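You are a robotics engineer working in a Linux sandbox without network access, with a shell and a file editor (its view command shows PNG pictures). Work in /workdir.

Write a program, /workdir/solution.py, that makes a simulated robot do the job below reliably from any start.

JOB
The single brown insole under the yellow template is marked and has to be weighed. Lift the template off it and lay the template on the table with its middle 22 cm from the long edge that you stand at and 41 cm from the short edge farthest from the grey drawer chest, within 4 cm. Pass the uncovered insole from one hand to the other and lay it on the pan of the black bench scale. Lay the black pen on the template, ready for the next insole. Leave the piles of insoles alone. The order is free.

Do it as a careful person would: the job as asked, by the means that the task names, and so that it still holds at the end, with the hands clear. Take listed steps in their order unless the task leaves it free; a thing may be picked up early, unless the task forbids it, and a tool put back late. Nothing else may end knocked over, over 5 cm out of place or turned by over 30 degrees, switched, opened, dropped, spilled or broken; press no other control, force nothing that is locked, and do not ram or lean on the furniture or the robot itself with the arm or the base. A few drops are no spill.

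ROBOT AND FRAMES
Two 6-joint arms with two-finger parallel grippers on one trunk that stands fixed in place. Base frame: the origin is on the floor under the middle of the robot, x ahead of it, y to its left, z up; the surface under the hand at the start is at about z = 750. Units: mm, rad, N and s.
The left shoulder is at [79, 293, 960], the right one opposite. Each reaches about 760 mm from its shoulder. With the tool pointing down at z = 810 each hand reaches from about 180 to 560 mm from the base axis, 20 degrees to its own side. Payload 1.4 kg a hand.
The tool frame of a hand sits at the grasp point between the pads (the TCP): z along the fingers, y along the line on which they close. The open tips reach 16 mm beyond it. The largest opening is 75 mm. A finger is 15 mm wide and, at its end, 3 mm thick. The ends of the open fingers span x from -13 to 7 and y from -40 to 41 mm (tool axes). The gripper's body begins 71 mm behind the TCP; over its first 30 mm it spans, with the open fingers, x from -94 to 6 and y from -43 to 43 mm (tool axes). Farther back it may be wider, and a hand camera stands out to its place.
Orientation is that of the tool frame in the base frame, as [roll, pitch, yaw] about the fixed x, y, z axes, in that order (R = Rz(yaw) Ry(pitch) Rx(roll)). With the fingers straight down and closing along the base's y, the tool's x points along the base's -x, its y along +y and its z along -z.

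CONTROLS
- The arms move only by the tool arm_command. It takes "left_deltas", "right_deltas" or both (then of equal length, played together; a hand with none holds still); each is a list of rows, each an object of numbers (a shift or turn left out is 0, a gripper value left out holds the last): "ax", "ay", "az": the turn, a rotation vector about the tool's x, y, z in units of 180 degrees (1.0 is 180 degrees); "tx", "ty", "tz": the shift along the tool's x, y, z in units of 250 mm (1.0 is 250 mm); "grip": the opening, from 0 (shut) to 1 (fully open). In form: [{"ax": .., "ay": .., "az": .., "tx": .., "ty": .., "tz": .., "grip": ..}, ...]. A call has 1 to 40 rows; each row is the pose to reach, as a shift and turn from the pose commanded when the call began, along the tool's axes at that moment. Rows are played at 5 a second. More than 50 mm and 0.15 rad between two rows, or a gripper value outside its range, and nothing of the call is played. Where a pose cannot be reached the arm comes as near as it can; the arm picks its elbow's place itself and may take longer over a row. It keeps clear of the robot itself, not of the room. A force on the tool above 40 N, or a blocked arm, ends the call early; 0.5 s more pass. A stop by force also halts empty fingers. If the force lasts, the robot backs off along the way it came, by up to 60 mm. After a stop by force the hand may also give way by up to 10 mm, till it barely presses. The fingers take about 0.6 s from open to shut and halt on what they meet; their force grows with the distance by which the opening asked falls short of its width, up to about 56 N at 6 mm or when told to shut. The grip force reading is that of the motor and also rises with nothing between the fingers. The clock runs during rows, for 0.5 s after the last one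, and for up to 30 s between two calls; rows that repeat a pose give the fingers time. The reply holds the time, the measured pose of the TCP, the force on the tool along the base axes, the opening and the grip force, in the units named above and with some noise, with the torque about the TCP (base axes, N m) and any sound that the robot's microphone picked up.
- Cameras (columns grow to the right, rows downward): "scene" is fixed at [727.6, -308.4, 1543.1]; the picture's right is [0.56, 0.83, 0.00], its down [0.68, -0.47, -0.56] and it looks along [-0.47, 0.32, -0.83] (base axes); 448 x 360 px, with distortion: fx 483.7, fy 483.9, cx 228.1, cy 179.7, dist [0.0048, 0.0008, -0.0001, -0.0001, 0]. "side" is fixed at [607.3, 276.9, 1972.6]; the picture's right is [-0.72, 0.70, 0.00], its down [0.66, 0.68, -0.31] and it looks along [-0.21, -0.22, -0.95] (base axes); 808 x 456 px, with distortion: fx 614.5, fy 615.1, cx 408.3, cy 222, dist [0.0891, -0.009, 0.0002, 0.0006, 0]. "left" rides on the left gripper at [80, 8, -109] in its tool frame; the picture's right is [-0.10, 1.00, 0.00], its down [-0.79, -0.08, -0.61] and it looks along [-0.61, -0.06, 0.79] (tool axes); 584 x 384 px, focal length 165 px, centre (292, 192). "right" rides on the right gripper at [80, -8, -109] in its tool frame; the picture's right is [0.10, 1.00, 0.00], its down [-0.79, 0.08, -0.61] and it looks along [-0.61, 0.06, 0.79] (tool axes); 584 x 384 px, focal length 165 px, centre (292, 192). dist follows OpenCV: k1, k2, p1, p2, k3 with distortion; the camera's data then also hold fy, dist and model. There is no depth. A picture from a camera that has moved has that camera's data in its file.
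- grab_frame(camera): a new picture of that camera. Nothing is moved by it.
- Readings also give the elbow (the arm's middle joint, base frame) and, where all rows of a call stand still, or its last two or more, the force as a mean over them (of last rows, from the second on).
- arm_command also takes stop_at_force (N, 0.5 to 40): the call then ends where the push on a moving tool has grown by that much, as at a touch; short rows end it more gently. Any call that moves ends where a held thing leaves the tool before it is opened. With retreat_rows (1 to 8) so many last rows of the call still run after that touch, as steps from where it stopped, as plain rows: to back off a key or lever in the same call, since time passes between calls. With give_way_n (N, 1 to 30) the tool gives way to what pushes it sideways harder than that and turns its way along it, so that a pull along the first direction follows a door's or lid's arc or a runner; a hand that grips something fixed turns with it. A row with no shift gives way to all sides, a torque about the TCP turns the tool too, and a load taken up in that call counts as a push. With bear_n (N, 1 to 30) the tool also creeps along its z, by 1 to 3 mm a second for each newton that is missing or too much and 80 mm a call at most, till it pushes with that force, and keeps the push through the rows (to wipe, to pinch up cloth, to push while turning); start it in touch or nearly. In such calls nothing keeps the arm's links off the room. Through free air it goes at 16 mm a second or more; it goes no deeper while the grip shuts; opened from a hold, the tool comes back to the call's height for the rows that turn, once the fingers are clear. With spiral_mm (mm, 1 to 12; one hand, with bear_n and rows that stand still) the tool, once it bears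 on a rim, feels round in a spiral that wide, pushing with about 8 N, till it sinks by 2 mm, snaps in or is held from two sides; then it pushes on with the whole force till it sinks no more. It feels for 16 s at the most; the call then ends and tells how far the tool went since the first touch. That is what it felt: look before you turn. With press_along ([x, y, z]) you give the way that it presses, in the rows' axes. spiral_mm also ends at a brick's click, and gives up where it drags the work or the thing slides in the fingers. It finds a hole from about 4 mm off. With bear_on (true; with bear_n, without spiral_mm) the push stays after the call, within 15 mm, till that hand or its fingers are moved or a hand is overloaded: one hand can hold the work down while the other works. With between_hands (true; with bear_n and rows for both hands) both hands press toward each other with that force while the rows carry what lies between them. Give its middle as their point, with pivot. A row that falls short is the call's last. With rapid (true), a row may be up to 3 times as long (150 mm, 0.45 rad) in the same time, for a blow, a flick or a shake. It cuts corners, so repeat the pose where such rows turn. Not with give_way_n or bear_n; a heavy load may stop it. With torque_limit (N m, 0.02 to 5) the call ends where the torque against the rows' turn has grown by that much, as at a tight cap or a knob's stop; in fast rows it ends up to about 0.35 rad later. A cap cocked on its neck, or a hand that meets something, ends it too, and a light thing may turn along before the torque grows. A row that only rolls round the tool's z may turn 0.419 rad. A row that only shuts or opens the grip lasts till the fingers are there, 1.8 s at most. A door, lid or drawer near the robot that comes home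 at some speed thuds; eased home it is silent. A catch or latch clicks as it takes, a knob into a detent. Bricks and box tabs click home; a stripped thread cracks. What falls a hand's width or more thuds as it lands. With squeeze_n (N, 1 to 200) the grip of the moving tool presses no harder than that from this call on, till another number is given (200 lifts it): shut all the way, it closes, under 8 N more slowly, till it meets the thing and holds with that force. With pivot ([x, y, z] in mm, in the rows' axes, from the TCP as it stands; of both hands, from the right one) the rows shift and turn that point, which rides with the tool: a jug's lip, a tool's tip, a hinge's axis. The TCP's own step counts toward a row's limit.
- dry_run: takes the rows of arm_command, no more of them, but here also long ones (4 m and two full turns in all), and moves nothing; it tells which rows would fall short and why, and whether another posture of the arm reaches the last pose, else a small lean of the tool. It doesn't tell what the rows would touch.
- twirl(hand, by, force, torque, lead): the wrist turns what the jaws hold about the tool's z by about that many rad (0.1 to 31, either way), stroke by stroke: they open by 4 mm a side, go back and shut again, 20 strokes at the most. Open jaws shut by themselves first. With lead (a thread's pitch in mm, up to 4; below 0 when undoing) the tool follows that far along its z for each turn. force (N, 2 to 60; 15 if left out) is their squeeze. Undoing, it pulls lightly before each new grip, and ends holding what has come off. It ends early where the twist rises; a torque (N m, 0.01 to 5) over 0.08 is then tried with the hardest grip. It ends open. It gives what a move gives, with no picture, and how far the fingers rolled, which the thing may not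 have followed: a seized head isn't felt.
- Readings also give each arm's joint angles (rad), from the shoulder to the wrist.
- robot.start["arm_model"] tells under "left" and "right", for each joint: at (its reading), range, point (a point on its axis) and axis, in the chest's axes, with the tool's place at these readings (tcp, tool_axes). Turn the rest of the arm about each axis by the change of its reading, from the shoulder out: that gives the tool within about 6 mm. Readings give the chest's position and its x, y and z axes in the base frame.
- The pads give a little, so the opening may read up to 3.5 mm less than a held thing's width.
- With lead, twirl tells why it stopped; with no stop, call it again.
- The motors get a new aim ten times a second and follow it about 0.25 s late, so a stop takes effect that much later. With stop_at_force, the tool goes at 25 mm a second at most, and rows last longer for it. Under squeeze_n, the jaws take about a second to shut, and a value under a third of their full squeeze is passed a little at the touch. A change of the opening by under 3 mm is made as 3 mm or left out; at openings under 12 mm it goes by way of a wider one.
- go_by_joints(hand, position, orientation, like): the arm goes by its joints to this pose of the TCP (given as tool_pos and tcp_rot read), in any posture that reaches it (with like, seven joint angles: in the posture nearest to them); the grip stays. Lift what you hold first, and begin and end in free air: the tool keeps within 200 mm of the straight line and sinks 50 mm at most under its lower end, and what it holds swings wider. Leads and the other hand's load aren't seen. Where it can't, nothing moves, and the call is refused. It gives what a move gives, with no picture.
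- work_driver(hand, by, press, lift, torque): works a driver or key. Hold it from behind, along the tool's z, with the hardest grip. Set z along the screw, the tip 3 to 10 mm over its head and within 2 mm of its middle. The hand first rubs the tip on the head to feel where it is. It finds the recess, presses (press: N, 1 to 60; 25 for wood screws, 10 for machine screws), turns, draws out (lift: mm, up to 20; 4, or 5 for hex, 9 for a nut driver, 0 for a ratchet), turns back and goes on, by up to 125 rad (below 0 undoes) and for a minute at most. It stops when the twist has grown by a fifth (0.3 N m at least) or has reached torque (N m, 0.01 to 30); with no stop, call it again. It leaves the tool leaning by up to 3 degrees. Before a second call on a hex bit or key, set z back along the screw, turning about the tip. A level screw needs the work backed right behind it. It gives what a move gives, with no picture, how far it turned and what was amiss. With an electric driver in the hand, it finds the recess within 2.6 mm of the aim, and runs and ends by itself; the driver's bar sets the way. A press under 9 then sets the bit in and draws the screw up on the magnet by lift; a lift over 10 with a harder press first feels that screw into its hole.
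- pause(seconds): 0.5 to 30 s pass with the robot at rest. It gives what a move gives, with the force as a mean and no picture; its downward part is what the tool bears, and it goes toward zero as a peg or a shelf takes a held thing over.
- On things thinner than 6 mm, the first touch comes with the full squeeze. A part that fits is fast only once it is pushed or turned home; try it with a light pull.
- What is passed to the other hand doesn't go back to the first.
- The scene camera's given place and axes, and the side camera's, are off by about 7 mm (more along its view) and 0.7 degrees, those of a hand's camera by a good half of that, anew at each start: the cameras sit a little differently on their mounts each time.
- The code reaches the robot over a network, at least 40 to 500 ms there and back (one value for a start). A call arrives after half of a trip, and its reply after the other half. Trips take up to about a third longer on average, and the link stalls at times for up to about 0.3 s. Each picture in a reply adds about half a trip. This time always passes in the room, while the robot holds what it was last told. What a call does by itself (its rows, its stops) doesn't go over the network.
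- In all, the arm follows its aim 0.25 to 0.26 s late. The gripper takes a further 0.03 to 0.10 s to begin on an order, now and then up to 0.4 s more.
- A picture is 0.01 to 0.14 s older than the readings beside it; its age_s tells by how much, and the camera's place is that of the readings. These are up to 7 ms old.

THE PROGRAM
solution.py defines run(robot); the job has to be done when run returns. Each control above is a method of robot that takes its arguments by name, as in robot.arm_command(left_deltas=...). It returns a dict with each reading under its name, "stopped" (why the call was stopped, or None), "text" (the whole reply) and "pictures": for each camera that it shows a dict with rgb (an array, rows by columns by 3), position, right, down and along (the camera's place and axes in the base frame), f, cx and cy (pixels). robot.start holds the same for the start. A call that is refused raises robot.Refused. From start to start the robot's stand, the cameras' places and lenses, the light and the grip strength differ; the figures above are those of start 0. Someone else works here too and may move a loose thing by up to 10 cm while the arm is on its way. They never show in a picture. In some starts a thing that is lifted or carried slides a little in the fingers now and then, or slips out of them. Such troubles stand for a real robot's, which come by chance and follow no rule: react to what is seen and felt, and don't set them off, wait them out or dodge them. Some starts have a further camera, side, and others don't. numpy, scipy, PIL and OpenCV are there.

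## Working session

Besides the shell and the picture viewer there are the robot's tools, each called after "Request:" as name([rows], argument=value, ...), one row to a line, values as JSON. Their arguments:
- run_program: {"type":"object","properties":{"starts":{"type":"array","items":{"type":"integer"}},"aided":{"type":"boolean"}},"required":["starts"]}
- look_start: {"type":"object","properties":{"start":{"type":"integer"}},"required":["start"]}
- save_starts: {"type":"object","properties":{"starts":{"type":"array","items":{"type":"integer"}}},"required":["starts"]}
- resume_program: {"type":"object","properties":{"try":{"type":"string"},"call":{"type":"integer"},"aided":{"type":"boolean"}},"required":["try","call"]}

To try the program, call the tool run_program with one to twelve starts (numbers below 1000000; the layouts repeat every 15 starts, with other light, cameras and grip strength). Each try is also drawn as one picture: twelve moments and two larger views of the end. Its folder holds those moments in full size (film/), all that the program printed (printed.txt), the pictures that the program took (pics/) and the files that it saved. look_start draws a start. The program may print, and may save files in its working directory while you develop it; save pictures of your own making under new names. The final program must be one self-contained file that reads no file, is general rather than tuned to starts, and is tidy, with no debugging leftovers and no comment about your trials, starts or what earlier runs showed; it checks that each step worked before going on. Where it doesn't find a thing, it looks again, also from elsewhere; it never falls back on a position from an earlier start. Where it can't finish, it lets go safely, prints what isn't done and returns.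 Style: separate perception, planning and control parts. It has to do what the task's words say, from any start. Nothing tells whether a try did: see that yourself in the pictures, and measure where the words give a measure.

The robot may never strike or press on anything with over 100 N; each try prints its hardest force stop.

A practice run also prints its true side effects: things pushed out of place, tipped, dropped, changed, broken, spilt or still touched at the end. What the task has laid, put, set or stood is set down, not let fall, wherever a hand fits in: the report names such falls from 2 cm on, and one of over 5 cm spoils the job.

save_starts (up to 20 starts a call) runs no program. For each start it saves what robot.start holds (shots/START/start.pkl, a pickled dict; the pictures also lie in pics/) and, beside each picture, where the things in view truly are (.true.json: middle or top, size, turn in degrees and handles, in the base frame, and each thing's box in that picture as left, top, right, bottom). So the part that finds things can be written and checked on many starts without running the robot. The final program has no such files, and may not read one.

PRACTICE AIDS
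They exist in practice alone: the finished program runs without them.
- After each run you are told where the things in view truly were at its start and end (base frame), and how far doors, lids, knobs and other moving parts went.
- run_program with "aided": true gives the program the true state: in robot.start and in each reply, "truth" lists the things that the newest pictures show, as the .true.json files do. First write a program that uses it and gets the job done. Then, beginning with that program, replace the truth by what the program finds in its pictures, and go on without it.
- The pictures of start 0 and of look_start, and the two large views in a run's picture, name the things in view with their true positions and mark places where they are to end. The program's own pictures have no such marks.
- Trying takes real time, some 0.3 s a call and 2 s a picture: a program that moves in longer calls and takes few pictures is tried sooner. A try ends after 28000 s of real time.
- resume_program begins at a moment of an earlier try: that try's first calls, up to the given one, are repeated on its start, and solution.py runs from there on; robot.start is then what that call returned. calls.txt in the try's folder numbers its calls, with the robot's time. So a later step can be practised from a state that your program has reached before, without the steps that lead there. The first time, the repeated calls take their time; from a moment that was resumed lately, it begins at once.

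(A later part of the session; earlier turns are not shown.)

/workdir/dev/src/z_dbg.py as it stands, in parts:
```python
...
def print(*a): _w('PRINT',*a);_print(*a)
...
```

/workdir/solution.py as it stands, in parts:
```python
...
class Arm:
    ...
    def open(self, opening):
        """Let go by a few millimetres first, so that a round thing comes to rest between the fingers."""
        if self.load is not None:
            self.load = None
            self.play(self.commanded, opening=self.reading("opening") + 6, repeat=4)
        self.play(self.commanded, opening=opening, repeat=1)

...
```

Request:
run_program(starts=[162,164,170,137,159,161], aided=true)

```text
start 162: the program ran to its end; ended at 80 s after 82 calls; force stops 0; side effects: none; picture: runs/049_start162/film.png
truly, at the start (base frame, mm): left marking template middle [572.0, 99.0, 759.0], turned -45.0 degrees; table marking spot top [552.0, -85.0, 750.0], turned -135.0 degrees; right insole middle [580.0, 100.0, 756.0], turned -45.0 degrees; bench scale pan top [451.0, -225.0, 768.0], turned -135.0 degrees; pen middle [376.0, -11.0, 755.0], turned -108.0 degrees; bench scale tare button middle [339.0, -190.0, 769.0], slid to -0.0 (shut 0.0, open 2.0); bench scale middle [438.0, -212.0, 759.0], turned -135.0 degrees; marked left insole middle [344.0, -479.0, 805.0], turned 136.0 degrees; marked left insole middle [344.0, -489.0, 818.0], turned 132.0 degrees; marked left insole middle [346.0, -495.0, 824.0], turned 131.0 degrees; marked left insole middle [349.0, -492.0, 812.0], turned 132.0 degrees; marked left insole middle [354.0, -482.0, 793.0], turned 136.0 degrees; marked left insole middle [359.0, -467.0, 768.0], turned 137.0 degrees; marked left insole middle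 [356.0, -487.0, 799.0], turned 135.0 degrees; marked left insole middle [363.0, -486.0, 787.0], turned 138.0 degrees; marked left insole middle [365.0, -482.0, 775.0], turned 136.0 degrees
truly, at the end (base frame, mm): left marking template middle [575.0, 97.0, 760.0], turned -45.0 degrees; table marking spot top [552.0, -85.0, 750.0], turned -135.0 degrees; right insole middle [582.0, 100.0, 756.0], turned -46.0 degrees; bench scale pan top [451.0, -225.0, 768.0], turned -135.0 degrees; pen middle [376.0, -11.0, 755.0], turned -108.0 degrees; left insole middle [681.0, 197.0, 791.0], turned -45.0 degrees; left insole middle [679.0, 202.0, 785.0], turned -45.0 degrees; left insole middle [690.0, 215.0, 780.0], turned -46.0 degrees; left insole middle [695.0, 230.0, 774.0], turned -49.0 degrees; marked left insole middle [346.0, -495.0, 824.0], turned 131.0 degrees; marked left insole middle [344.0, -489.0, 818.0], turned 132.0 degrees; left insole middle [699.0, 243.0, 767.0], turned -51.0 degrees; marked left insole middle [344.0, -479.0, 805.0], turned 136.0 degrees; marked left insole middle [349.0, -492.0, 812.0], turned 132.0 degrees; left insole middle [704.0, 254.0, 761.0], turned -51.0 degrees; marked left insole middle [356.0, -487.0, 799.0], turned 135.0 degrees
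truly, parts that move: bench scale tare button slides from 0 (shut) to 2 (open) mm: -0 at the start, -0 to -0 on the way, -0 at the end
33.8/33 33.8/33 33.8/33 33.8/33 33.8/33 33.8/32 33.8/33 33.8/33 33.8/33 33.8/33 33.8/33 33.8/32 33.8/32 33.8/32 33.8/32 33.8/31

start 164: the program ran to its end; ended at 85 s after 81 calls; force stops 0; side effects: none; picture: runs/049_start164/film.png
truly, at the start (base frame, mm): left marking template middle [572.0, 169.0, 759.0], turned -45.0 degrees; table marking spot top [552.0, -14.0, 750.0], turned -135.0 degrees; right insole middle [580.0, 170.0, 756.0], turned -45.0 degrees; bench scale pan top [451.0, -154.0, 768.0], turned -135.0 degrees; pen middle [376.0, 59.0, 755.0], turned -108.0 degrees; bench scale tare button middle [339.0, -120.0, 769.0], slid to -0.0 (shut 0.0, open 2.0); bench scale middle [438.0, -141.0, 759.0], turned -135.0 degrees; marked left insole middle [344.0, -408.0, 805.0], turned 136.0 degrees; marked left insole middle [344.0, -418.0, 818.0], turned 132.0 degrees; marked left insole middle [346.0, -425.0, 824.0], turned 131.0 degrees; marked left insole middle [349.0, -422.0, 812.0], turned 132.0 degrees; marked left insole middle [354.0, -411.0, 793.0], turned 136.0 degrees; marked left insole middle [359.0, -396.0, 768.0], turned 137.0 degrees; marked left insole middle [356.0, -416.0, 799.0], turned 135.0 degrees; marked left insole middle [362.0, -415.0, 787.0], turned 138.0 degrees; marked left insole middle [365.0, -411.0, 775.0], turned 136.0 degrees
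truly, at the end (base frame, mm): left marking template middle [574.0, 167.0, 759.0], turned -45.0 degrees; table marking spot top [552.0, -14.0, 750.0], turned -135.0 degrees; right insole middle [579.0, 169.0, 756.0], turned -44.0 degrees; bench scale pan top [451.0, -154.0, 768.0], turned -135.0 degrees; pen middle [376.0, 59.0, 755.0], turned -108.0 degrees; left insole middle [681.0, 267.0, 791.0], turned -45.0 degrees; left insole middle [679.0, 273.0, 785.0], turned -45.0 degrees; marked left insole middle [346.0, -425.0, 824.0], turned 131.0 degrees; left insole middle [690.0, 285.0, 780.0], turned -47.0 degrees; marked left insole middle [344.0, -418.0, 818.0], turned 132.0 degrees; marked left insole middle [349.0, -422.0, 812.0], turned 132.0 degrees; marked left insole middle [344.0, -408.0, 805.0], turned 136.0 degrees; left insole middle [695.0, 301.0, 774.0], turned -49.0 degrees; marked left insole middle [356.0, -416.0, 799.0], turned 135.0 degrees; left insole middle [699.0, 314.0, 767.0], turned -51.0 degrees; marked left insole middle [354.0, -411.0, 793.0], turned 136.0 degrees
truly, parts that move: bench scale tare button slides from 0 (shut) to 2 (open) mm: -0 at the start, -0 to -0 on the way, -0 at the end
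33.9/33 33.9/33 33.9/33 33.9/33 33.9/33 33.9/33 33.9/32 33.9/32 33.9/33 33.9/33 33.9/33 33.9/32 33.9/33 33.9/33 33.9/33 33.9/33

start 170: the program ran to its end; ended at 50 s after 52 calls; force stops 0; side effects: none; picture: runs/049_start170/film.png
truly, at the start (base frame, mm): left marking template middle [572.0, 169.0, 759.0], turned -45.0 degrees; table marking spot top [552.0, -14.0, 750.0], turned -135.0 degrees; right insole middle [580.0, 170.0, 756.0], turned -45.0 degrees; bench scale pan top [451.0, -154.0, 768.0], turned -135.0 degrees; pen middle [376.0, 59.0, 755.0], turned -108.0 degrees; bench scale tare button middle [339.0, -120.0, 769.0], slid to -0.0 (shut 0.0, open 2.0); bench scale middle [438.0, -141.0, 759.0], turned -135.0 degrees; marked left insole middle [344.0, -408.0, 805.0], turned 136.0 degrees; marked left insole middle [344.0, -418.0, 818.0], turned 132.0 degrees; marked left insole middle [346.0, -425.0, 824.0], turned 131.0 degrees; marked left insole middle [359.0, -396.0, 768.0], turned 137.0 degrees; marked left insole middle [354.0, -411.0, 793.0], turned 136.0 degrees; marked left insole middle [349.0, -422.0, 812.0], turned 132.0 degrees; marked left insole middle [356.0, -416.0, 799.0], turned 135.0 degrees; paper slip middle [612.0, -202.0, 751.0], its own corners [[603.0, -158.0, 750.0], [568.0, -193.0, 750.0], [620.0, -245.0, 750.0], [655.0, -210.0, 750.0]], 100% lying open; marked left insole middle [362.0, -415.0, 787.0], turned 138.0 degrees
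truly, at the end (base frame, mm): left marking template middle [565.0, 172.0, 760.0], turned -47.0 degrees; table marking spot top [552.0, -14.0, 750.0], turned -135.0 degrees; right insole middle [579.0, 169.0, 756.0], turned -44.0 degrees; bench scale pan top [451.0, -154.0, 768.0], turned -135.0 degrees; pen middle [376.0, 59.0, 755.0], turned -108.0 degrees; left insole middle [681.0, 267.0, 791.0], turned -45.0 degrees; left insole middle [679.0, 273.0, 785.0], turned -45.0 degrees; marked left insole middle [346.0, -425.0, 824.0], turned 131.0 degrees; marked left insole middle [344.0, -418.0, 818.0], turned 132.0 degrees; left insole middle [690.0, 285.0, 780.0], turned -47.0 degrees; marked left insole middle [349.0, -422.0, 812.0], turned 132.0 degrees; marked left insole middle [344.0, -408.0, 805.0], turned 136.0 degrees; left insole middle [695.0, 301.0, 774.0], turned -49.0 degrees; marked left insole middle [356.0, -416.0, 799.0], turned 135.0 degrees; marked left insole middle [354.0, -411.0, 793.0], turned 136.0 degrees; left insole middle [699.0, 314.0, 767.0], turned -51.0 degrees
truly, parts that move: bench scale tare button slides from 0 (shut) to 2 (open) mm: -0 at the start, -0 to -0 on the way, -0 at the end
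 in pick
    self.lift(arm, thing, grip, draw)
    ~~~~~~~~~^^^^^^^^^^^^^^^^^^^^^^^^
  File "solution.py", line 1541, in h
    if pre: f(*a,**k);return g(*a,**k)
                             ~^^^^^^^^
  File "solution.py", line 1325, in lift
    arm.settle(raised(arm.tool, CARRY - 8 * any(draw)), 6, step=12)
    ~~~~~~~~~~^^^^^^^^^^^^^^^^^^^^^^^^^^^^^^^^^^^^^^^^^^^^^^^^^^^^^
  File "solution.py", line 1034, in settle
    self.move(nudged(target, np.r_[np.clip(offset, -20, 20), np.clip(twist, -0.06, 0.06)]), **options)
    ~~~~~~~~~^^^^^^^^^^^^^^^^^^^^^^^^^^^^^^^^^^^^^^^^^^^^^^^^^^^^^^^^^^^^^^^^^^^^^^^^^^^^^^^^^^^^^^^^^
  File "solution.py", line 1019, in move
    self.check_load()
    ~~~~~~~~~~~~~~~^^
  File "solution.py", line 989, in check_load
    raise Setback(f"the {lost.thing.name} slipped out of the {self.side} hand")
<run_path>.Setback: the template slipped out of the left hand

start 137: the program ran to its end; ended at 95 s after 98 calls; force stops 0; side effects: none; picture: runs/049_start137/film.png
truly, at the start (base frame, mm): left marking template middle [608.0, 63.0, 759.0], turned -45.0 degrees; table marking spot top [587.0, -120.0, 750.0], turned -135.0 degrees; right insole middle [616.0, 64.0, 756.0], turned -45.0 degrees; bench scale pan top [486.0, -260.0, 768.0], turned -135.0 degrees; pen middle [412.0, -47.0, 755.0], turned -108.0 degrees; bench scale tare button middle [374.0, -226.0, 769.0], slid to -0.0 (shut 0.0, open 2.0); bench scale middle [474.0, -247.0, 759.0], turned -135.0 degrees; paper slip middle [647.0, -308.0, 751.0], its own corners [[638.0, -264.0, 750.0], [603.0, -299.0, 750.0], [655.0, -351.0, 750.0], [691.0, -316.0, 750.0]], 100% lying open; marked left insole middle [379.0, -514.0, 805.0], turned 136.0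 degrees; marked left insole middle [379.0, -524.0, 818.0], turned 132.0 degrees; marked left insole middle [394.0, -502.0, 768.0], turned 137.0 degrees; marked left insole middle [389.0, -517.0, 793.0], turned 136.0 degrees; marked left insole middle [381.0, -531.0, 824.0], turned 131.0 degrees; marked left insole middle [385.0, -528.0, 812.0], turned 132.0 degrees; marked left insole middle [391.0, -522.0, 799.0], turned 135.0 degrees; marked left insole middle [398.0, -521.0, 787.0], turned 138.0 degrees
truly, at the end (base frame, mm): left marking template middle [609.0, 60.0, 759.0], turned -46.0 degrees; table marking spot top [587.0, -120.0, 750.0], turned -135.0 degrees; right insole middle [615.0, 64.0, 756.0], turned -45.0 degrees; bench scale pan top [486.0, -260.0, 768.0], turned -135.0 degrees; pen middle [412.0, -47.0, 755.0], turned -108.0 degrees; left insole middle [717.0, 161.0, 791.0], turned -45.0 degrees; left insole middle [714.0, 167.0, 785.0], turned -45.0 degrees; left insole middle [725.0, 179.0, 780.0], turned -47.0 degrees; left insole middle [730.0, 195.0, 774.0], turned -49.0 degrees; left insole middle [735.0, 208.0, 767.0], turned -51.0 degrees; left insole middle [740.0, 218.0, 761.0], turned -51.0 degrees; left insole middle [742.0, 226.0, 755.0], turned -52.0 degrees; marked left insole middle [381.0, -531.0, 824.0], turned 131.0 degrees; marked left insole middle [379.0, -524.0, 818.0], turned 132.0 degrees; marked left insole middle [379.0, -514.0, 805.0], turned 136.0 degrees; marked left insole middle [385.0, -528.0, 812.0], turned 132.0 degrees
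truly, parts that move: bench scale tare button slides from 0 (shut) to 2 (open) mm: -0 at the start, -0 to -0 on the way, -0 at the end
33.8/32 33.8/33 33.8/32 33.8/32 33.8/33 33.8/32 33.8/32 33.8/32 33.8/32 33.8/32 33.8/32 33.8/33 33.8/33 33.8/32 33.8/32 33.8/32

start 159: the program ran to its end; ended at 73 s after 70 calls; force stops 0; side effects: none; picture: runs/049_start159/film.png
truly, at the start (base frame, mm): left marking template middle [537.0, 134.0, 759.0], turned -45.0 degrees; table marking spot top [516.0, -49.0, 750.0], turned -135.0 degrees; right insole middle [545.0, 135.0, 756.0], turned -45.0 degrees; bench scale pan top [416.0, -190.0, 768.0], turned -135.0 degrees; pen middle [341.0, 24.0, 755.0], turned -108.0 degrees; bench scale tare button middle [303.0, -155.0, 769.0], slid to -0.0 (shut 0.0, open 2.0); bench scale middle [403.0, -177.0, 759.0], turned -135.0 degrees; paper slip middle [576.0, -237.0, 751.0], its own corners [[568.0, -193.0, 750.0], [532.0, -228.0, 750.0], [585.0, -281.0, 750.0], [620.0, -245.0, 750.0]], 100% lying open; marked left insole middle [308.0, -444.0, 805.0], turned 136.0 degrees; marked left insole middle [324.0, -432.0, 768.0], turned 137.0 degrees; marked left insole middle [308.0, -454.0, 818.0], turned 132.0 degrees; marked left insole middle [318.0, -447.0, 793.0], turned 136.0 degrees; marked left insole middle [311.0, -460.0, 824.0], turned 131.0 degrees; marked left insole middle [321.0, -452.0, 799.0], turned 135.0 degrees; wedge insole middle [671.0, -159.0, 812.0], turned -147.0 degrees; marked left insole middle [314.0, -457.0, 812.0], turned 132.0 degrees
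truly, at the end (base frame, mm): left marking template middle [537.0, 129.0, 759.0], turned -45.0 degrees; table marking spot top [516.0, -49.0, 750.0], turned -135.0 degrees; right insole middle [542.0, 132.0, 756.0], turned -44.0 degrees; bench scale pan top [416.0, -190.0, 768.0], turned -135.0 degrees; pen middle [341.0, 24.0, 755.0], turned -108.0 degrees; left insole middle [646.0, 232.0, 791.0], turned -45.0 degrees; left insole middle [644.0, 238.0, 785.0], turned -45.0 degrees; left insole middle [655.0, 250.0, 780.0], turned -47.0 degrees; marked left insole middle [311.0, -460.0, 824.0], turned 131.0 degrees; marked left insole middle [308.0, -454.0, 818.0], turned 132.0 degrees; marked left insole middle [314.0, -457.0, 812.0], turned 132.0 degrees; left insole middle [660.0, 265.0, 774.0], turned -49.0 degrees; marked left insole middle [308.0, -444.0, 805.0], turned 136.0 degrees; marked left insole middle [321.0, -452.0, 799.0], turned 135.0 degrees; left insole middle [664.0, 278.0, 767.0], turned -51.0 degrees; marked left insole middle [318.0, -447.0, 793.0], turned 136.0 degrees
truly, parts that move: bench scale tare button slides from 0 (shut) to 2 (open) mm: -0 at the start, -0 to -0 on the way, -0 at the end
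34.0/32 34.0/32 34.0/31 34.0/32 34.0/32 34.0/32 34.0/32 34.0/32 34.0/32 34.0/32 34.0/32 34.0/32 34.0/32 34.0/32 34.0/32 34.0/32

start 161: the program ran to its end; ended at 71 s after 76 calls; force stops 0; side effects: none; picture: runs/049_start161/film.png
truly, at the start (base frame, mm): left marking template middle [572.0, 169.0, 759.0], turned -45.0 degrees; table marking spot top [552.0, -14.0, 750.0], turned -135.0 degrees; right insole middle [580.0, 170.0, 756.0], turned -45.0 degrees; bench scale pan top [451.0, -154.0, 768.0], turned -135.0 degrees; pen middle [376.0, 59.0, 755.0], turned -108.0 degrees; bench scale tare button middle [339.0, -120.0, 769.0], slid to -0.0 (shut 0.0, open 2.0); bench scale middle [438.0, -141.0, 759.0], turned -135.0 degrees; marked left insole middle [344.0, -408.0, 805.0], turned 136.0 degrees; marked left insole middle [344.0, -418.0, 818.0], turned 132.0 degrees; marked left insole middle [359.0, -396.0, 768.0], turned 137.0 degrees; marked left insole middle [354.0, -411.0, 793.0], turned 136.0 degrees; marked left insole middle [346.0, -425.0, 824.0], turned 131.0 degrees; marked left insole middle [349.0, -422.0, 812.0], turned 132.0 degrees; marked left insole middle [356.0, -416.0, 799.0], turned 135.0 degrees; left insole middle [681.0, 267.0, 791.0], turned -45.0 degrees; left insole middle [679.0, 273.0, 785.0], turned -45.0 degrees
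truly, at the end (base frame, mm): left marking template middle [573.0, 166.0, 759.0], turned -45.0 degrees; table marking spot top [552.0, -14.0, 750.0], turned -135.0 degrees; right insole middle [578.0, 168.0, 756.0], turned -44.0 degrees; bench scale pan top [451.0, -154.0, 768.0], turned -135.0 degrees; pen middle [376.0, 59.0, 755.0], turned -108.0 degrees; left insole middle [681.0, 267.0, 791.0], turned -45.0 degrees; left insole middle [679.0, 273.0, 785.0], turned -45.0 degrees; marked left insole middle [346.0, -425.0, 824.0], turned 131.0 degrees; marked left insole middle [344.0, -418.0, 818.0], turned 132.0 degrees; left insole middle [690.0, 285.0, 780.0], turned -47.0 degrees; marked left insole middle [349.0, -422.0, 812.0], turned 132.0 degrees; marked left insole middle [344.0, -408.0, 805.0], turned 136.0 degrees; left insole middle [695.0, 301.0, 774.0], turned -49.0 degrees; marked left insole middle [356.0, -416.0, 799.0], turned 135.0 degrees; marked left insole middle [354.0, -411.0, 793.0], turned 136.0 degrees; left insole middle [699.0, 314.0, 767.0], turned -51.0 degrees
truly, parts that move: bench scale tare button slides from 0 (shut) to 2 (open) mm: -0 at the start, -0 to -0 on the way, -0 at the end
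34.1/32 34.1/32 34.1/32 34.1/32 34.1/33 34.1/32 34.1/32 34.1/33 34.1/32 34.1/33 34.1/32 34.1/32 34.1/33 34.1/32 34.1/32 34.1/33
```

```bash
cp /workdir/dev/final_048.py /workdir/solution.py; cmp /workdir/solution.py /workdir/runs/048_start170/solution.py && echo "solution.py restored to the clean file of run 048"
```

```text
solution.py restored to the clean file of run 048
```

```bash
cd /workdir && cmp solution.py runs/048_start170/solution.py && echo SAME && wc -l solution.py && python3 -c "import ast;ast.parse(open('solution.py').read());print('ok')" && grep -nE "open\(|pickle|truth|imwrite|np\.save|np\.load" solution.py; ls runs | tail -5
```

```text
SAME
1525 solution.py
ok
1083:    def open(self, opening):
1373:        arm.open(load.grip.opening + 4)
1401:        giver.open(FULL_OPENING)
1417:                    arm.open(max(arm.reading("opening") + 20, 44))
049_start159
049_start161
049_start162
049_start164
049_start170
```

Request:
run_program(starts=[171,172,173,174,175,176,177,178,179,180])

```text
start 171: the program ran to its end; ended at 234 s after 219 calls; force stops 0; side effects: none; picture: runs/050_start171/film.png
truly, at the start (base frame, mm): left marking template middle [501.0, 98.0, 759.0], turned -45.0 degrees; table marking spot top [481.0, -85.0, 750.0], turned -135.0 degrees; right insole middle [510.0, 99.0, 756.0], turned -45.0 degrees; bench scale pan top [380.0, -225.0, 768.0], turned -135.0 degrees; pen middle [305.0, -11.0, 755.0], turned -108.0 degrees; bench scale middle [368.0, -212.0, 759.0], turned -135.0 degrees; bench scale tare button middle [268.0, -190.0, 769.0], slid to -0.0 (shut 0.0, open 2.0); paper slip middle [541.0, -272.0, 751.0], its own corners [[532.0, -228.0, 750.0], [497.0, -264.0, 750.0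], [549.0, -316.0, 750.0], [585.0, -281.0, 750.0]], 100% lying open; wedge insole middle [645.0, -217.0, 842.0], turned -148.0 degrees; wedge insole middle [643.0, -206.0, 835.0], turned -148.0 degrees; wedge insole middle [642.0, -209.0, 828.0], turned -145.0 degrees; wedge insole middle [636.0, -194.0, 812.0], turned -147.0 degrees; wedge insole middle [653.0, -229.0, 849.0], turned -150.0 degrees; wedge insole middle [642.0, -198.0, 820.0], turned -146.0 degrees; wedge insole middle [663.0, -246.0, 864.0], turned -152.0 degrees; wedge insole middle [663.0, -236.0, 857.0], turned -153.0 degrees
truly, at the end (base frame, mm): left marking template middle [467.0, -50.0, 755.0], turned -45.0 degrees; table marking spot top [481.0, -85.0, 750.0], turned -135.0 degrees; right insole middle [372.0, -225.0, 773.0], turned -133.0 degrees; bench scale pan top [380.0, -225.0, 768.0], turned -135.0 degrees; pen middle [487.0, -66.0, 764.0], turned -45.0 degrees; marked left insole middle [275.0, -495.0, 824.0], turned 131.0 degrees; marked left insole middle [273.0, -489.0, 818.0], turned 132.0 degrees; marked left insole middle [279.0, -492.0, 812.0], turned 132.0 degrees; marked left insole middle [273.0, -479.0, 805.0], turned 136.0 degrees; marked left insole middle [285.0, -487.0, 799.0], turned 135.0 degrees; marked left insole middle [283.0, -482.0, 793.0], turned 136.0 degrees; marked left insole middle [292.0, -486.0, 787.0], turned 138.0 degrees; marked left insole middle [300.0, -485.0, 781.0], turned 138.0 degrees; marked left insole middle [294.0, -482.0, 775.0], turned 136.0 degrees; marked left insole middle [288.0, -467.0, 768.0], turned 137.0 degrees; marked left insole middle [300.0, -476.0, 761.0], turned 142.0 degrees
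truly, parts that move: bench scale tare button slides from 0 (shut) to 2 (open) mm: -0 at the start, -0 to -0 on the way, -0 at the end
Done: laying the template at its place on the table
Done: passing the insole from hand to hand onto the scale
Done: laying the pen on the template

start 172: the program ran to its end; ended at 286 s after 240 calls; force stops 0; side effects: none; picture: runs/050_start172/film.png
truly, at the start (base frame, mm): left marking template middle [607.0, 205.0, 759.0], turned -45.0 degrees; table marking spot top [587.0, 21.0, 750.0], turned -135.0 degrees; right insole middle [616.0, 206.0, 756.0], turned -45.0 degrees; bench scale pan top [487.0, -119.0, 768.0], turned -135.0 degrees; pen middle [412.0, 95.0, 755.0], turned -108.0 degrees; bench scale tare button middle [374.0, -84.0, 769.0], slid to -0.0 (shut 0.0, open 2.0); bench scale middle [474.0, -106.0, 759.0], turned -135.0 degrees; marked left insole middle [379.0, -373.0, 805.0], turned 136.0 degrees; marked left insole middle [379.0, -383.0, 818.0], turned 132.0 degrees; marked left insole middle [381.0, -389.0, 824.0], turned 131.0 degrees; marked left insole middle [389.0, -376.0, 793.0], turned 136.0 degrees; marked left insole middle [385.0, -386.0, 812.0], turned 132.0 degrees; marked left insole middle [395.0, -361.0, 768.0], turned 137.0 degrees; marked left insole middle [391.0, -381.0, 799.0], turned 135.0 degrees; marked left insole middle [398.0, -380.0, 787.0], turned 138.0 degrees; marked left insole middle [400.0, -376.0, 775.0], turned 136.0 degrees
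truly, at the end (base frame, mm): left marking template middle [584.0, 50.0, 755.0], turned -47.0 degrees; table marking spot top [587.0, 21.0, 750.0], turned -135.0 degrees; right insole middle [496.0, -124.0, 773.0], turned -135.0 degrees; bench scale pan top [487.0, -119.0, 768.0], turned -135.0 degrees; pen middle [597.0, 37.0, 764.0], turned -46.0 degrees; marked left insole middle [381.0, -389.0, 824.0], turned 131.0 degrees; marked left insole middle [379.0, -383.0, 818.0], turned 132.0 degrees; marked left insole middle [385.0, -386.0, 812.0], turned 132.0 degrees; marked left insole middle [379.0, -373.0, 805.0], turned 136.0 degrees; marked left insole middle [391.0, -381.0, 799.0], turned 135.0 degrees; marked left insole middle [389.0, -376.0, 793.0], turned 136.0 degrees; marked left insole middle [398.0, -380.0, 787.0], turned 138.0 degrees; marked left insole middle [406.0, -379.0, 781.0], turned 138.0 degrees; marked left insole middle [400.0, -376.0, 775.0], turned 136.0 degrees; marked left insole middle [395.0, -361.0, 768.0], turned 137.0 degrees; marked left insole middle [406.0, -370.0, 761.0], turned 142.0 degrees
truly, parts that move: bench scale tare button slides from 0 (shut) to 2 (open) mm: -0 at the start, -0 to -0 on the way, -0 at the end
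Done: laying the template at its place on the table
Done: passing the insole from hand to hand onto the scale
Done: laying the pen on the template

start 173: the program ran to its end; ended at 324 s after 247 calls; force stops 0; side effects: none; picture: runs/050_start173/film.png
truly, at the start (base frame, mm): left marking template middle [608.0, 63.0, 759.0], turned -45.0 degrees; table marking spot top [587.0, -120.0, 750.0], turned -135.0 degrees; right insole middle [616.0, 64.0, 756.0], turned -45.0 degrees; bench scale pan top [486.0, -260.0, 768.0], turned -135.0 degrees; pen middle [412.0, -47.0, 755.0], turned -108.0 degrees; bench scale tare button middle [374.0, -226.0, 769.0], slid to -0.0 (shut 0.0, open 2.0); bench scale middle [474.0, -247.0, 759.0], turned -135.0 degrees; marked left insole middle [379.0, -514.0, 805.0], turned 136.0 degrees; marked left insole middle [379.0, -524.0, 818.0], turned 132.0 degrees; marked left insole middle [381.0, -531.0, 824.0], turned 131.0 degrees; marked left insole middle [385.0, -528.0, 812.0], turned 132.0 degrees; marked left insole middle [389.0, -517.0, 793.0], turned 136.0 degrees; marked left insole middle [391.0, -522.0, 799.0], turned 135.0 degrees; marked left insole middle [394.0, -502.0, 768.0], turned 137.0 degrees; marked left insole middle [398.0, -521.0, 787.0], turned 138.0 degrees; marked left insole middle [400.0, -517.0, 775.0], turned 136.0 degrees
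truly, at the end (base frame, mm): left marking template middle [571.0, -94.0, 755.0], turned -45.0 degrees; table marking spot top [587.0, -120.0, 750.0], turned -135.0 degrees; right insole middle [483.0, -265.0, 773.0], turned -135.0 degrees; bench scale pan top [487.0, -260.0, 768.0], turned -135.0 degrees; pen middle [586.0, -109.0, 764.0], turned -44.0 degrees; marked left insole middle [379.0, -524.0, 818.0], turned 132.0 degrees; marked left insole middle [381.0, -531.0, 824.0], turned 131.0 degrees; marked left insole middle [379.0, -514.0, 805.0], turned 136.0 degrees; marked left insole middle [385.0, -528.0, 812.0], turned 132.0 degrees; marked left insole middle [391.0, -522.0, 799.0], turned 135.0 degrees; marked left insole middle [389.0, -517.0, 793.0], turned 136.0 degrees; marked left insole middle [398.0, -521.0, 787.0], turned 138.0 degrees; marked left insole middle [394.0, -502.0, 768.0], turned 137.0 degrees; marked left insole middle [406.0, -520.0, 781.0], turned 138.0 degrees; marked left insole middle [400.0, -517.0, 775.0], turned 136.0 degrees; bench scale tare button middle [374.0, -226.0, 769.0], slid to -0.0 (shut 0.0, open 2.0)
truly, parts that move: bench scale tare button slides from 0 (shut) to 2 (open) mm: -0 at the start, -0 to -0 on the way, -0 at the end
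Done: laying the template at its place on the table
Done: passing the insole from hand to hand onto the scale
Done: laying the pen on the template

start 174: the program ran to its end; ended at 238 s after 235 calls; force stops 0; side effects: none; picture: runs/050_start174/film.png
truly, at the start (base frame, mm): left marking template middle [537.0, 134.0, 759.0], turned -45.0 degrees; table marking spot top [516.0, -49.0, 750.0], turned -135.0 degrees; right insole middle [545.0, 135.0, 756.0], turned -45.0 degrees; bench scale pan top [416.0, -189.0, 768.0], turned -135.0 degrees; pen middle [341.0, 24.0, 755.0], turned -108.0 degrees; bench scale tare button middle [303.0, -155.0, 769.0], slid to -0.0 (shut 0.0, open 2.0); bench scale middle [403.0, -177.0, 759.0], turned -135.0 degrees; marked left insole middle [308.0, -443.0, 805.0], turned 136.0 degrees; marked left insole middle [309.0, -454.0, 818.0], turned 132.0 degrees; marked left insole middle [311.0, -460.0, 824.0], turned 131.0 degrees; marked left insole middle [314.0, -457.0, 812.0], turned 132.0 degrees; marked left insole middle [319.0, -447.0, 793.0], turned 136.0 degrees; marked left insole middle [321.0, -452.0, 799.0], turned 135.0 degrees; marked left insole middle [324.0, -432.0, 768.0], turned 137.0 degrees; marked left insole middle [327.0, -450.0, 787.0], turned 138.0 degrees; marked left insole middle [335.0, -449.0, 781.0], turned 138.0 degrees
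truly, at the end (base frame, mm): left marking template middle [506.0, -18.0, 755.0], turned -46.0 degrees; table marking spot top [516.0, -49.0, 750.0], turned -135.0 degrees; right insole middle [412.0, -189.0, 773.0], turned -135.0 degrees; bench scale pan top [416.0, -189.0, 768.0], turned -135.0 degrees; pen middle [528.0, -30.0, 764.0], turned -44.0 degrees; marked left insole middle [311.0, -460.0, 824.0], turned 131.0 degrees; marked left insole middle [309.0, -454.0, 818.0], turned 132.0 degrees; marked left insole middle [314.0, -457.0, 812.0], turned 132.0 degrees; marked left insole middle [308.0, -443.0, 805.0], turned 136.0 degrees; marked left insole middle [321.0, -452.0, 799.0], turned 135.0 degrees; marked left insole middle [319.0, -447.0, 793.0], turned 136.0 degrees; marked left insole middle [327.0, -450.0, 787.0], turned 138.0 degrees; marked left insole middle [335.0, -449.0, 781.0], turned 138.0 degrees; marked left insole middle [330.0, -446.0, 775.0], turned 136.0 degrees; marked left insole middle [324.0, -432.0, 768.0], turned 137.0 degrees; marked left insole middle [336.0, -441.0, 761.0], turned 142.0 degrees
truly, parts that move: bench scale tare button slides from 0 (shut) to 2 (open) mm: -0 at the start, -0 to -0 on the way, -0 at the end
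Done: laying the template at its place on the table
Done: passing the insole from hand to hand onto the scale
Done: laying the pen on the template

start 175: the program ran to its end; ended at 336 s after 331 calls; force stops 0; side effects: none; picture: runs/050_start175/film.png
truly, at the start (base frame, mm): left marking template middle [572.0, 99.0, 759.0], turned -45.0 degrees; table marking spot top [552.0, -85.0, 750.0], turned -135.0 degrees; right insole middle [580.0, 100.0, 756.0], turned -45.0 degrees; bench scale pan top [451.0, -225.0, 768.0], turned -135.0 degrees; pen middle [376.0, -11.0, 755.0], turned -108.0 degrees; bench scale tare button middle [339.0, -190.0, 769.0], slid to -0.0 (shut 0.0, open 2.0); bench scale middle [438.0, -212.0, 759.0], turned -135.0 degrees; left insole middle [681.0, 197.0, 791.0], turned -45.0 degrees; left insole middle [679.0, 202.0, 785.0], turned -45.0 degrees; left insole middle [690.0, 215.0, 780.0], turned -46.0 degrees; marked left insole middle [344.0, -479.0, 805.0], turned 136.0 degrees; marked left insole middle [344.0, -489.0, 818.0], turned 132.0 degrees; marked left insole middle [346.0, -495.0, 824.0], turned 131.0 degrees; left insole middle [695.0, 230.0, 774.0], turned -49.0 degrees; marked left insole middle [349.0, -492.0, 812.0], turned 132.0 degrees; marked left insole middle [354.0, -482.0, 793.0], turned 136.0 degrees
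truly, at the end (base frame, mm): left marking template middle [541.0, -54.0, 755.0], turned -46.0 degrees; table marking spot top [552.0, -85.0, 750.0], turned -135.0 degrees; right insole middle [457.0, -224.0, 773.0], turned -137.0 degrees; bench scale pan top [451.0, -225.0, 768.0], turned -135.0 degrees; pen middle [555.0, -67.0, 764.0], turned -45.0 degrees; marked left insole middle [346.0, -495.0, 824.0], turned 131.0 degrees; marked left insole middle [344.0, -489.0, 818.0], turned 132.0 degrees; marked left insole middle [344.0, -479.0, 805.0], turned 136.0 degrees; marked left insole middle [349.0, -492.0, 812.0], turned 132.0 degrees; marked left insole middle [356.0, -487.0, 799.0], turned 135.0 degrees; marked left insole middle [354.0, -482.0, 793.0], turned 136.0 degrees; marked left insole middle [363.0, -486.0, 787.0], turned 138.0 degrees; marked left insole middle [371.0, -485.0, 781.0], turned 138.0 degrees; marked left insole middle [359.0, -467.0, 768.0], turned 137.0 degrees; marked left insole middle [365.0, -482.0, 775.0], turned 136.0 degrees; marked left insole middle [371.0, -476.0, 761.0], turned 142.0 degrees
truly, parts that move: bench scale tare button slides from 0 (shut) to 2 (open) mm: -0 at the start, -0 to -0 on the way, -0 at the end
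Setback in passing the insole from hand to hand onto the scale: the insole has moved.
Setback in passing the insole from hand to hand onto the scale: the insole has moved.
Done: laying the template at its place on the table
Done: passing the insole from hand to hand onto the scale
Done: laying the pen on the template

start 176: the program ran to its end; ended at 269 s after 257 calls; force stops 0; side effects: none; picture: runs/050_start176/film.png
truly, at the start (base frame, mm): left marking template middle [572.0, 169.0, 759.0], turned -45.0 degrees; table marking spot top [552.0, -14.0, 750.0], turned -135.0 degrees; right insole middle [580.0, 170.0, 756.0], turned -45.0 degrees; bench scale pan top [451.0, -154.0, 768.0], turned -135.0 degrees; pen middle [376.0, 59.0, 755.0], turned -108.0 degrees; bench scale tare button middle [339.0, -119.0, 769.0], slid to -0.0 (shut 0.0, open 2.0); bench scale middle [438.0, -141.0, 759.0], turned -135.0 degrees; left insole middle [681.0, 267.0, 791.0], turned -45.0 degrees; left insole middle [679.0, 273.0, 785.0], turned -45.0 degrees; left insole middle [690.0, 285.0, 780.0], turned -46.0 degrees; left insole middle [695.0, 301.0, 774.0], turned -49.0 degrees; left insole middle [699.0, 314.0, 767.0], turned -51.0 degrees; left insole middle [704.0, 324.0, 761.0], turned -51.0 degrees; left insole middle [707.0, 333.0, 755.0], turned -52.0 degrees; marked left insole middle [344.0, -408.0, 805.0], turned 136.0 degrees; marked left insole middle [344.0, -418.0, 818.0], turned 132.0 degrees
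truly, at the end (base frame, mm): left marking template middle [535.0, 14.0, 755.0], turned -47.0 degrees; table marking spot top [552.0, -14.0, 750.0], turned -135.0 degrees; right insole middle [460.0, -160.0, 773.0], turned -136.0 degrees; bench scale pan top [451.0, -154.0, 768.0], turned -135.0 degrees; pen middle [548.0, 2.0, 764.0], turned -47.0 degrees; marked left insole middle [346.0, -425.0, 824.0], turned 131.0 degrees; marked left insole middle [344.0, -418.0, 818.0], turned 132.0 degrees; marked left insole middle [349.0, -422.0, 812.0], turned 132.0 degrees; marked left insole middle [344.0, -408.0, 805.0], turned 136.0 degrees; marked left insole middle [356.0, -416.0, 799.0], turned 135.0 degrees; marked left insole middle [354.0, -411.0, 793.0], turned 136.0 degrees; marked left insole middle [363.0, -415.0, 787.0], turned 138.0 degrees; marked left insole middle [371.0, -414.0, 781.0], turned 138.0 degrees; marked left insole middle [365.0, -411.0, 775.0], turned 136.0 degrees; marked left insole middle [359.0, -396.0, 768.0], turned 137.0 degrees; marked left insole middle [371.0, -405.0, 761.0], turned 142.0 degrees
truly, parts that move: bench scale tare button slides from 0 (shut) to 2 (open) mm: -0 at the start, -0 to -0 on the way, -0 at the end
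Setback in passing the insole from hand to hand onto the scale: the insole has moved.
Done: laying the template at its place on the table
Done: passing the insole from hand to hand onto the scale
Done: laying the pen on the template

start 177: the program ran to its end; ended at 294 s after 253 calls; force stops 0; side effects: none; picture: runs/050_start177/film.png
truly, at the start (base frame, mm): left marking template middle [572.0, 99.0, 759.0], turned -45.0 degrees; table marking spot top [552.0, -85.0, 750.0], turned -135.0 degrees; right insole middle [580.0, 100.0, 756.0], turned -45.0 degrees; bench scale pan top [451.0, -225.0, 768.0], turned -135.0 degrees; pen middle [376.0, -11.0, 755.0], turned -108.0 degrees; bench scale tare button middle [339.0, -190.0, 769.0], slid to -0.0 (shut 0.0, open 2.0); bench scale middle [438.0, -212.0, 759.0], turned -135.0 degrees; left insole middle [681.0, 197.0, 791.0], turned -45.0 degrees; left insole middle [679.0, 202.0, 785.0], turned -45.0 degrees; left insole middle [690.0, 215.0, 780.0], turned -46.0 degrees; left insole middle [695.0, 230.0, 774.0], turned -49.0 degrees; left insole middle [699.0, 243.0, 767.0], turned -51.0 degrees; left insole middle [704.0, 254.0, 761.0], turned -51.0 degrees; marked left insole middle [344.0, -479.0, 805.0], turned 136.0 degrees; left insole middle [707.0, 262.0, 755.0], turned -52.0 degrees; marked left insole middle [344.0, -489.0, 818.0], turned 132.0 degrees
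truly, at the end (base frame, mm): left marking template middle [534.0, -47.0, 755.0], turned -46.0 degrees; table marking spot top [552.0, -85.0, 750.0], turned -135.0 degrees; right insole middle [443.0, -223.0, 773.0], turned -133.0 degrees; bench scale pan top [451.0, -225.0, 768.0], turned -135.0 degrees; pen middle [549.0, -61.0, 764.0], turned -46.0 degrees; marked left insole middle [346.0, -495.0, 824.0], turned 131.0 degrees; marked left insole middle [344.0, -489.0, 818.0], turned 132.0 degrees; marked left insole middle [344.0, -479.0, 805.0], turned 136.0 degrees; marked left insole middle [349.0, -492.0, 812.0], turned 132.0 degrees; marked left insole middle [356.0, -487.0, 799.0], turned 135.0 degrees; marked left insole middle [354.0, -482.0, 793.0], turned 136.0 degrees; marked left insole middle [363.0, -486.0, 787.0], turned 138.0 degrees; marked left insole middle [371.0, -485.0, 781.0], turned 138.0 degrees; marked left insole middle [359.0, -467.0, 768.0], turned 137.0 degrees; marked left insole middle [365.0, -482.0, 775.0], turned 136.0 degrees; marked left insole middle [371.0, -476.0, 761.0], turned 142.0 degrees
truly, parts that move: bench scale tare button slides from 0 (shut) to 2 (open) mm: -0 at the start, -0 to -0 on the way, -0 at the end
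Done: laying the template at its place on the table
Done: passing the insole from hand to hand onto the scale
Done: laying the pen on the template

start 178: the program ran to its end; ended at 252 s after 241 calls; force stops 0; side effects: none; picture: runs/050_start178/film.png
truly, at the start (base frame, mm): left marking template middle [572.0, 169.0, 759.0], turned -45.0 degrees; table marking spot top [552.0, -14.0, 750.0], turned -135.0 degrees; right insole middle [580.0, 170.0, 756.0], turned -45.0 degrees; bench scale pan top [451.0, -154.0, 768.0], turned -135.0 degrees; pen middle [376.0, 59.0, 755.0], turned -108.0 degrees; bench scale tare button middle [339.0, -120.0, 769.0], slid to -0.0 (shut 0.0, open 2.0); bench scale middle [438.0, -141.0, 759.0], turned -135.0 degrees; marked left insole middle [344.0, -408.0, 805.0], turned 136.0 degrees; marked left insole middle [344.0, -418.0, 818.0], turned 132.0 degrees; marked left insole middle [359.0, -396.0, 768.0], turned 137.0 degrees; marked left insole middle [354.0, -411.0, 793.0], turned 136.0 degrees; marked left insole middle [346.0, -425.0, 824.0], turned 131.0 degrees; marked left insole middle [349.0, -422.0, 812.0], turned 132.0 degrees; marked left insole middle [356.0, -416.0, 799.0], turned 135.0 degrees; marked left insole middle [362.0, -415.0, 787.0], turned 138.0 degrees; marked left insole middle [365.0, -411.0, 775.0], turned 136.0 degrees
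truly, at the end (base frame, mm): left marking template middle [543.0, 1.0, 755.0], turned -46.0 degrees; table marking spot top [552.0, -14.0, 750.0], turned -135.0 degrees; right insole middle [456.0, -153.0, 773.0], turned -136.0 degrees; bench scale pan top [451.0, -154.0, 768.0], turned -135.0 degrees; pen middle [559.0, -9.0, 764.0], turned -46.0 degrees; marked left insole middle [346.0, -425.0, 824.0], turned 131.0 degrees; marked left insole middle [344.0, -418.0, 818.0], turned 132.0 degrees; marked left insole middle [349.0, -422.0, 812.0], turned 132.0 degrees; marked left insole middle [344.0, -408.0, 805.0], turned 136.0 degrees; marked left insole middle [356.0, -416.0, 799.0], turned 135.0 degrees; marked left insole middle [354.0, -411.0, 793.0], turned 136.0 degrees; marked left insole middle [362.0, -415.0, 787.0], turned 138.0 degrees; marked left insole middle [370.0, -414.0, 781.0], turned 138.0 degrees; marked left insole middle [365.0, -411.0, 775.0], turned 136.0 degrees; marked left insole middle [359.0, -396.0, 768.0], turned 137.0 degrees; marked left insole middle [371.0, -406.0, 761.0], turned 142.0 degrees
truly, parts that move: bench scale tare button slides from 0 (shut) to 2 (open) mm: -0 at the start, -0 to -0 on the way, -0 at the end
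Done: laying the template at its place on the table
Done: passing the insole from hand to hand onto the scale
Done: laying the pen on the template

start 179: the program ran to its end; ended at 258 s after 237 calls; force stops 0; side effects: none; picture: runs/050_start179/film.png
truly, at the start (base frame, mm): left marking template middle [572.0, 169.0, 759.0], turned -45.0 degrees; table marking spot top [552.0, -14.0, 750.0], turned -135.0 degrees; right insole middle [580.0, 170.0, 756.0], turned -45.0 degrees; bench scale pan top [451.0, -154.0, 768.0], turned -135.0 degrees; pen middle [376.0, 59.0, 755.0], turned -108.0 degrees; bench scale tare button middle [339.0, -120.0, 769.0], slid to -0.0 (shut 0.0, open 2.0); bench scale middle [438.0, -141.0, 759.0], turned -135.0 degrees; left insole middle [681.0, 267.0, 791.0], turned -45.0 degrees; left insole middle [679.0, 273.0, 785.0], turned -45.0 degrees; left insole middle [690.0, 285.0, 780.0], turned -47.0 degrees; marked left insole middle [344.0, -408.0, 805.0], turned 136.0 degrees; left insole middle [695.0, 301.0, 774.0], turned -49.0 degrees; marked left insole middle [344.0, -418.0, 818.0], turned 132.0 degrees; marked left insole middle [359.0, -396.0, 768.0], turned 137.0 degrees; marked left insole middle [354.0, -411.0, 793.0], turned 136.0 degrees; marked left insole middle [346.0, -425.0, 824.0], turned 131.0 degrees
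truly, at the end (base frame, mm): left marking template middle [548.0, 25.0, 755.0], turned -47.0 degrees; table marking spot top [552.0, -14.0, 750.0], turned -135.0 degrees; right insole middle [453.0, -155.0, 773.0], turned -135.0 degrees; bench scale pan top [451.0, -154.0, 768.0], turned -135.0 degrees; pen middle [567.0, 9.0, 764.0], turned -46.0 degrees; marked left insole middle [346.0, -425.0, 824.0], turned 131.0 degrees; marked left insole middle [344.0, -418.0, 818.0], turned 132.0 degrees; marked left insole middle [349.0, -422.0, 812.0], turned 132.0 degrees; marked left insole middle [344.0, -408.0, 805.0], turned 136.0 degrees; marked left insole middle [356.0, -416.0, 799.0], turned 135.0 degrees; marked left insole middle [354.0, -411.0, 793.0], turned 136.0 degrees; marked left insole middle [362.0, -415.0, 787.0], turned 138.0 degrees; marked left insole middle [370.0, -414.0, 781.0], turned 138.0 degrees; marked left insole middle [365.0, -411.0, 775.0], turned 136.0 degrees; marked left insole middle [359.0, -396.0, 768.0], turned 137.0 degrees; marked left insole middle [371.0, -406.0, 761.0], turned 142.0 degrees
truly, parts that move: bench scale tare button slides from 0 (shut) to 2 (open) mm: -0 at the start, -0 to -0 on the way, -0 at the end
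Done: laying the template at its place on the table
Done: passing the insole from hand to hand onto the scale
Done: laying the pen on the template

start 180: the program ran to its end; ended at 263 s after 250 calls; force stops 0; side effects: none; picture: runs/050_start180/film.png
truly, at the start (base frame, mm): left marking template middle [501.0, 98.0, 759.0], turned -45.0 degrees; table marking spot top [481.0, -85.0, 750.0], turned -135.0 degrees; right insole middle [510.0, 99.0, 756.0], turned -45.0 degrees; bench scale pan top [380.0, -225.0, 768.0], turned -135.0 degrees; pen middle [305.0, -11.0, 755.0], turned -108.0 degrees; bench scale middle [368.0, -212.0, 759.0], turned -135.0 degrees; bench scale tare button middle [268.0, -190.0, 769.0], slid to -0.0 (shut 0.0, open 2.0); paper slip middle [541.0, -272.0, 751.0], its own corners [[532.0, -228.0, 750.0], [497.0, -264.0, 750.0], [549.0, -316.0, 750.0], [585.0, -281.0, 750.0]], 100% lying open; wedge insole middle [643.0, -206.0, 835.0], turned -148.0 degrees; wedge insole middle [645.0, -217.0, 842.0], turned -148.0 degrees; wedge insole middle [636.0, -194.0, 812.0], turned -147.0 degrees; wedge insole middle [642.0, -209.0, 828.0], turned -145.0 degrees; wedge insole middle [642.0, -198.0, 820.0], turned -146.0 degrees; wedge insole middle [653.0, -229.0, 849.0], turned -150.0 degrees; wedge insole middle [632.0, -182.0, 790.0], turned -145.0 degrees; wedge insole middle [640.0, -194.0, 805.0], turned -143.0 degrees
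truly, at the end (base frame, mm): left marking template middle [470.0, -45.0, 755.0], turned -45.0 degrees; table marking spot top [481.0, -85.0, 750.0], turned -135.0 degrees; right insole middle [372.0, -226.0, 773.0], turned -136.0 degrees; bench scale pan top [380.0, -225.0, 768.0], turned -135.0 degrees; pen middle [488.0, -61.0, 764.0], turned -44.0 degrees; marked left insole middle [275.0, -495.0, 824.0], turned 131.0 degrees; marked left insole middle [273.0, -489.0, 818.0], turned 132.0 degrees; marked left insole middle [279.0, -492.0, 812.0], turned 132.0 degrees; marked left insole middle [273.0, -479.0, 805.0], turned 136.0 degrees; marked left insole middle [285.0, -487.0, 799.0], turned 135.0 degrees; marked left insole middle [283.0, -482.0, 793.0], turned 136.0 degrees; marked left insole middle [292.0, -486.0, 787.0], turned 138.0 degrees; marked left insole middle [300.0, -485.0, 781.0], turned 138.0 degrees; marked left insole middle [294.0, -482.0, 775.0], turned 136.0 degrees; marked left insole middle [288.0, -467.0, 768.0], turned 137.0 degrees; marked left insole middle [300.0, -476.0, 761.0], turned 142.0 degrees
truly, parts that move: bench scale tare button slides from 0 (shut) to 2 (open) mm: -0 at the start, -0 to -0 on the way, -0 at the end
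Setback in passing the insole from hand to hand onto the scale: the insole has moved.
Done: laying the template at its place on the table
Done: passing the insole from hand to hand onto the scale
Done: laying the pen on the template
```

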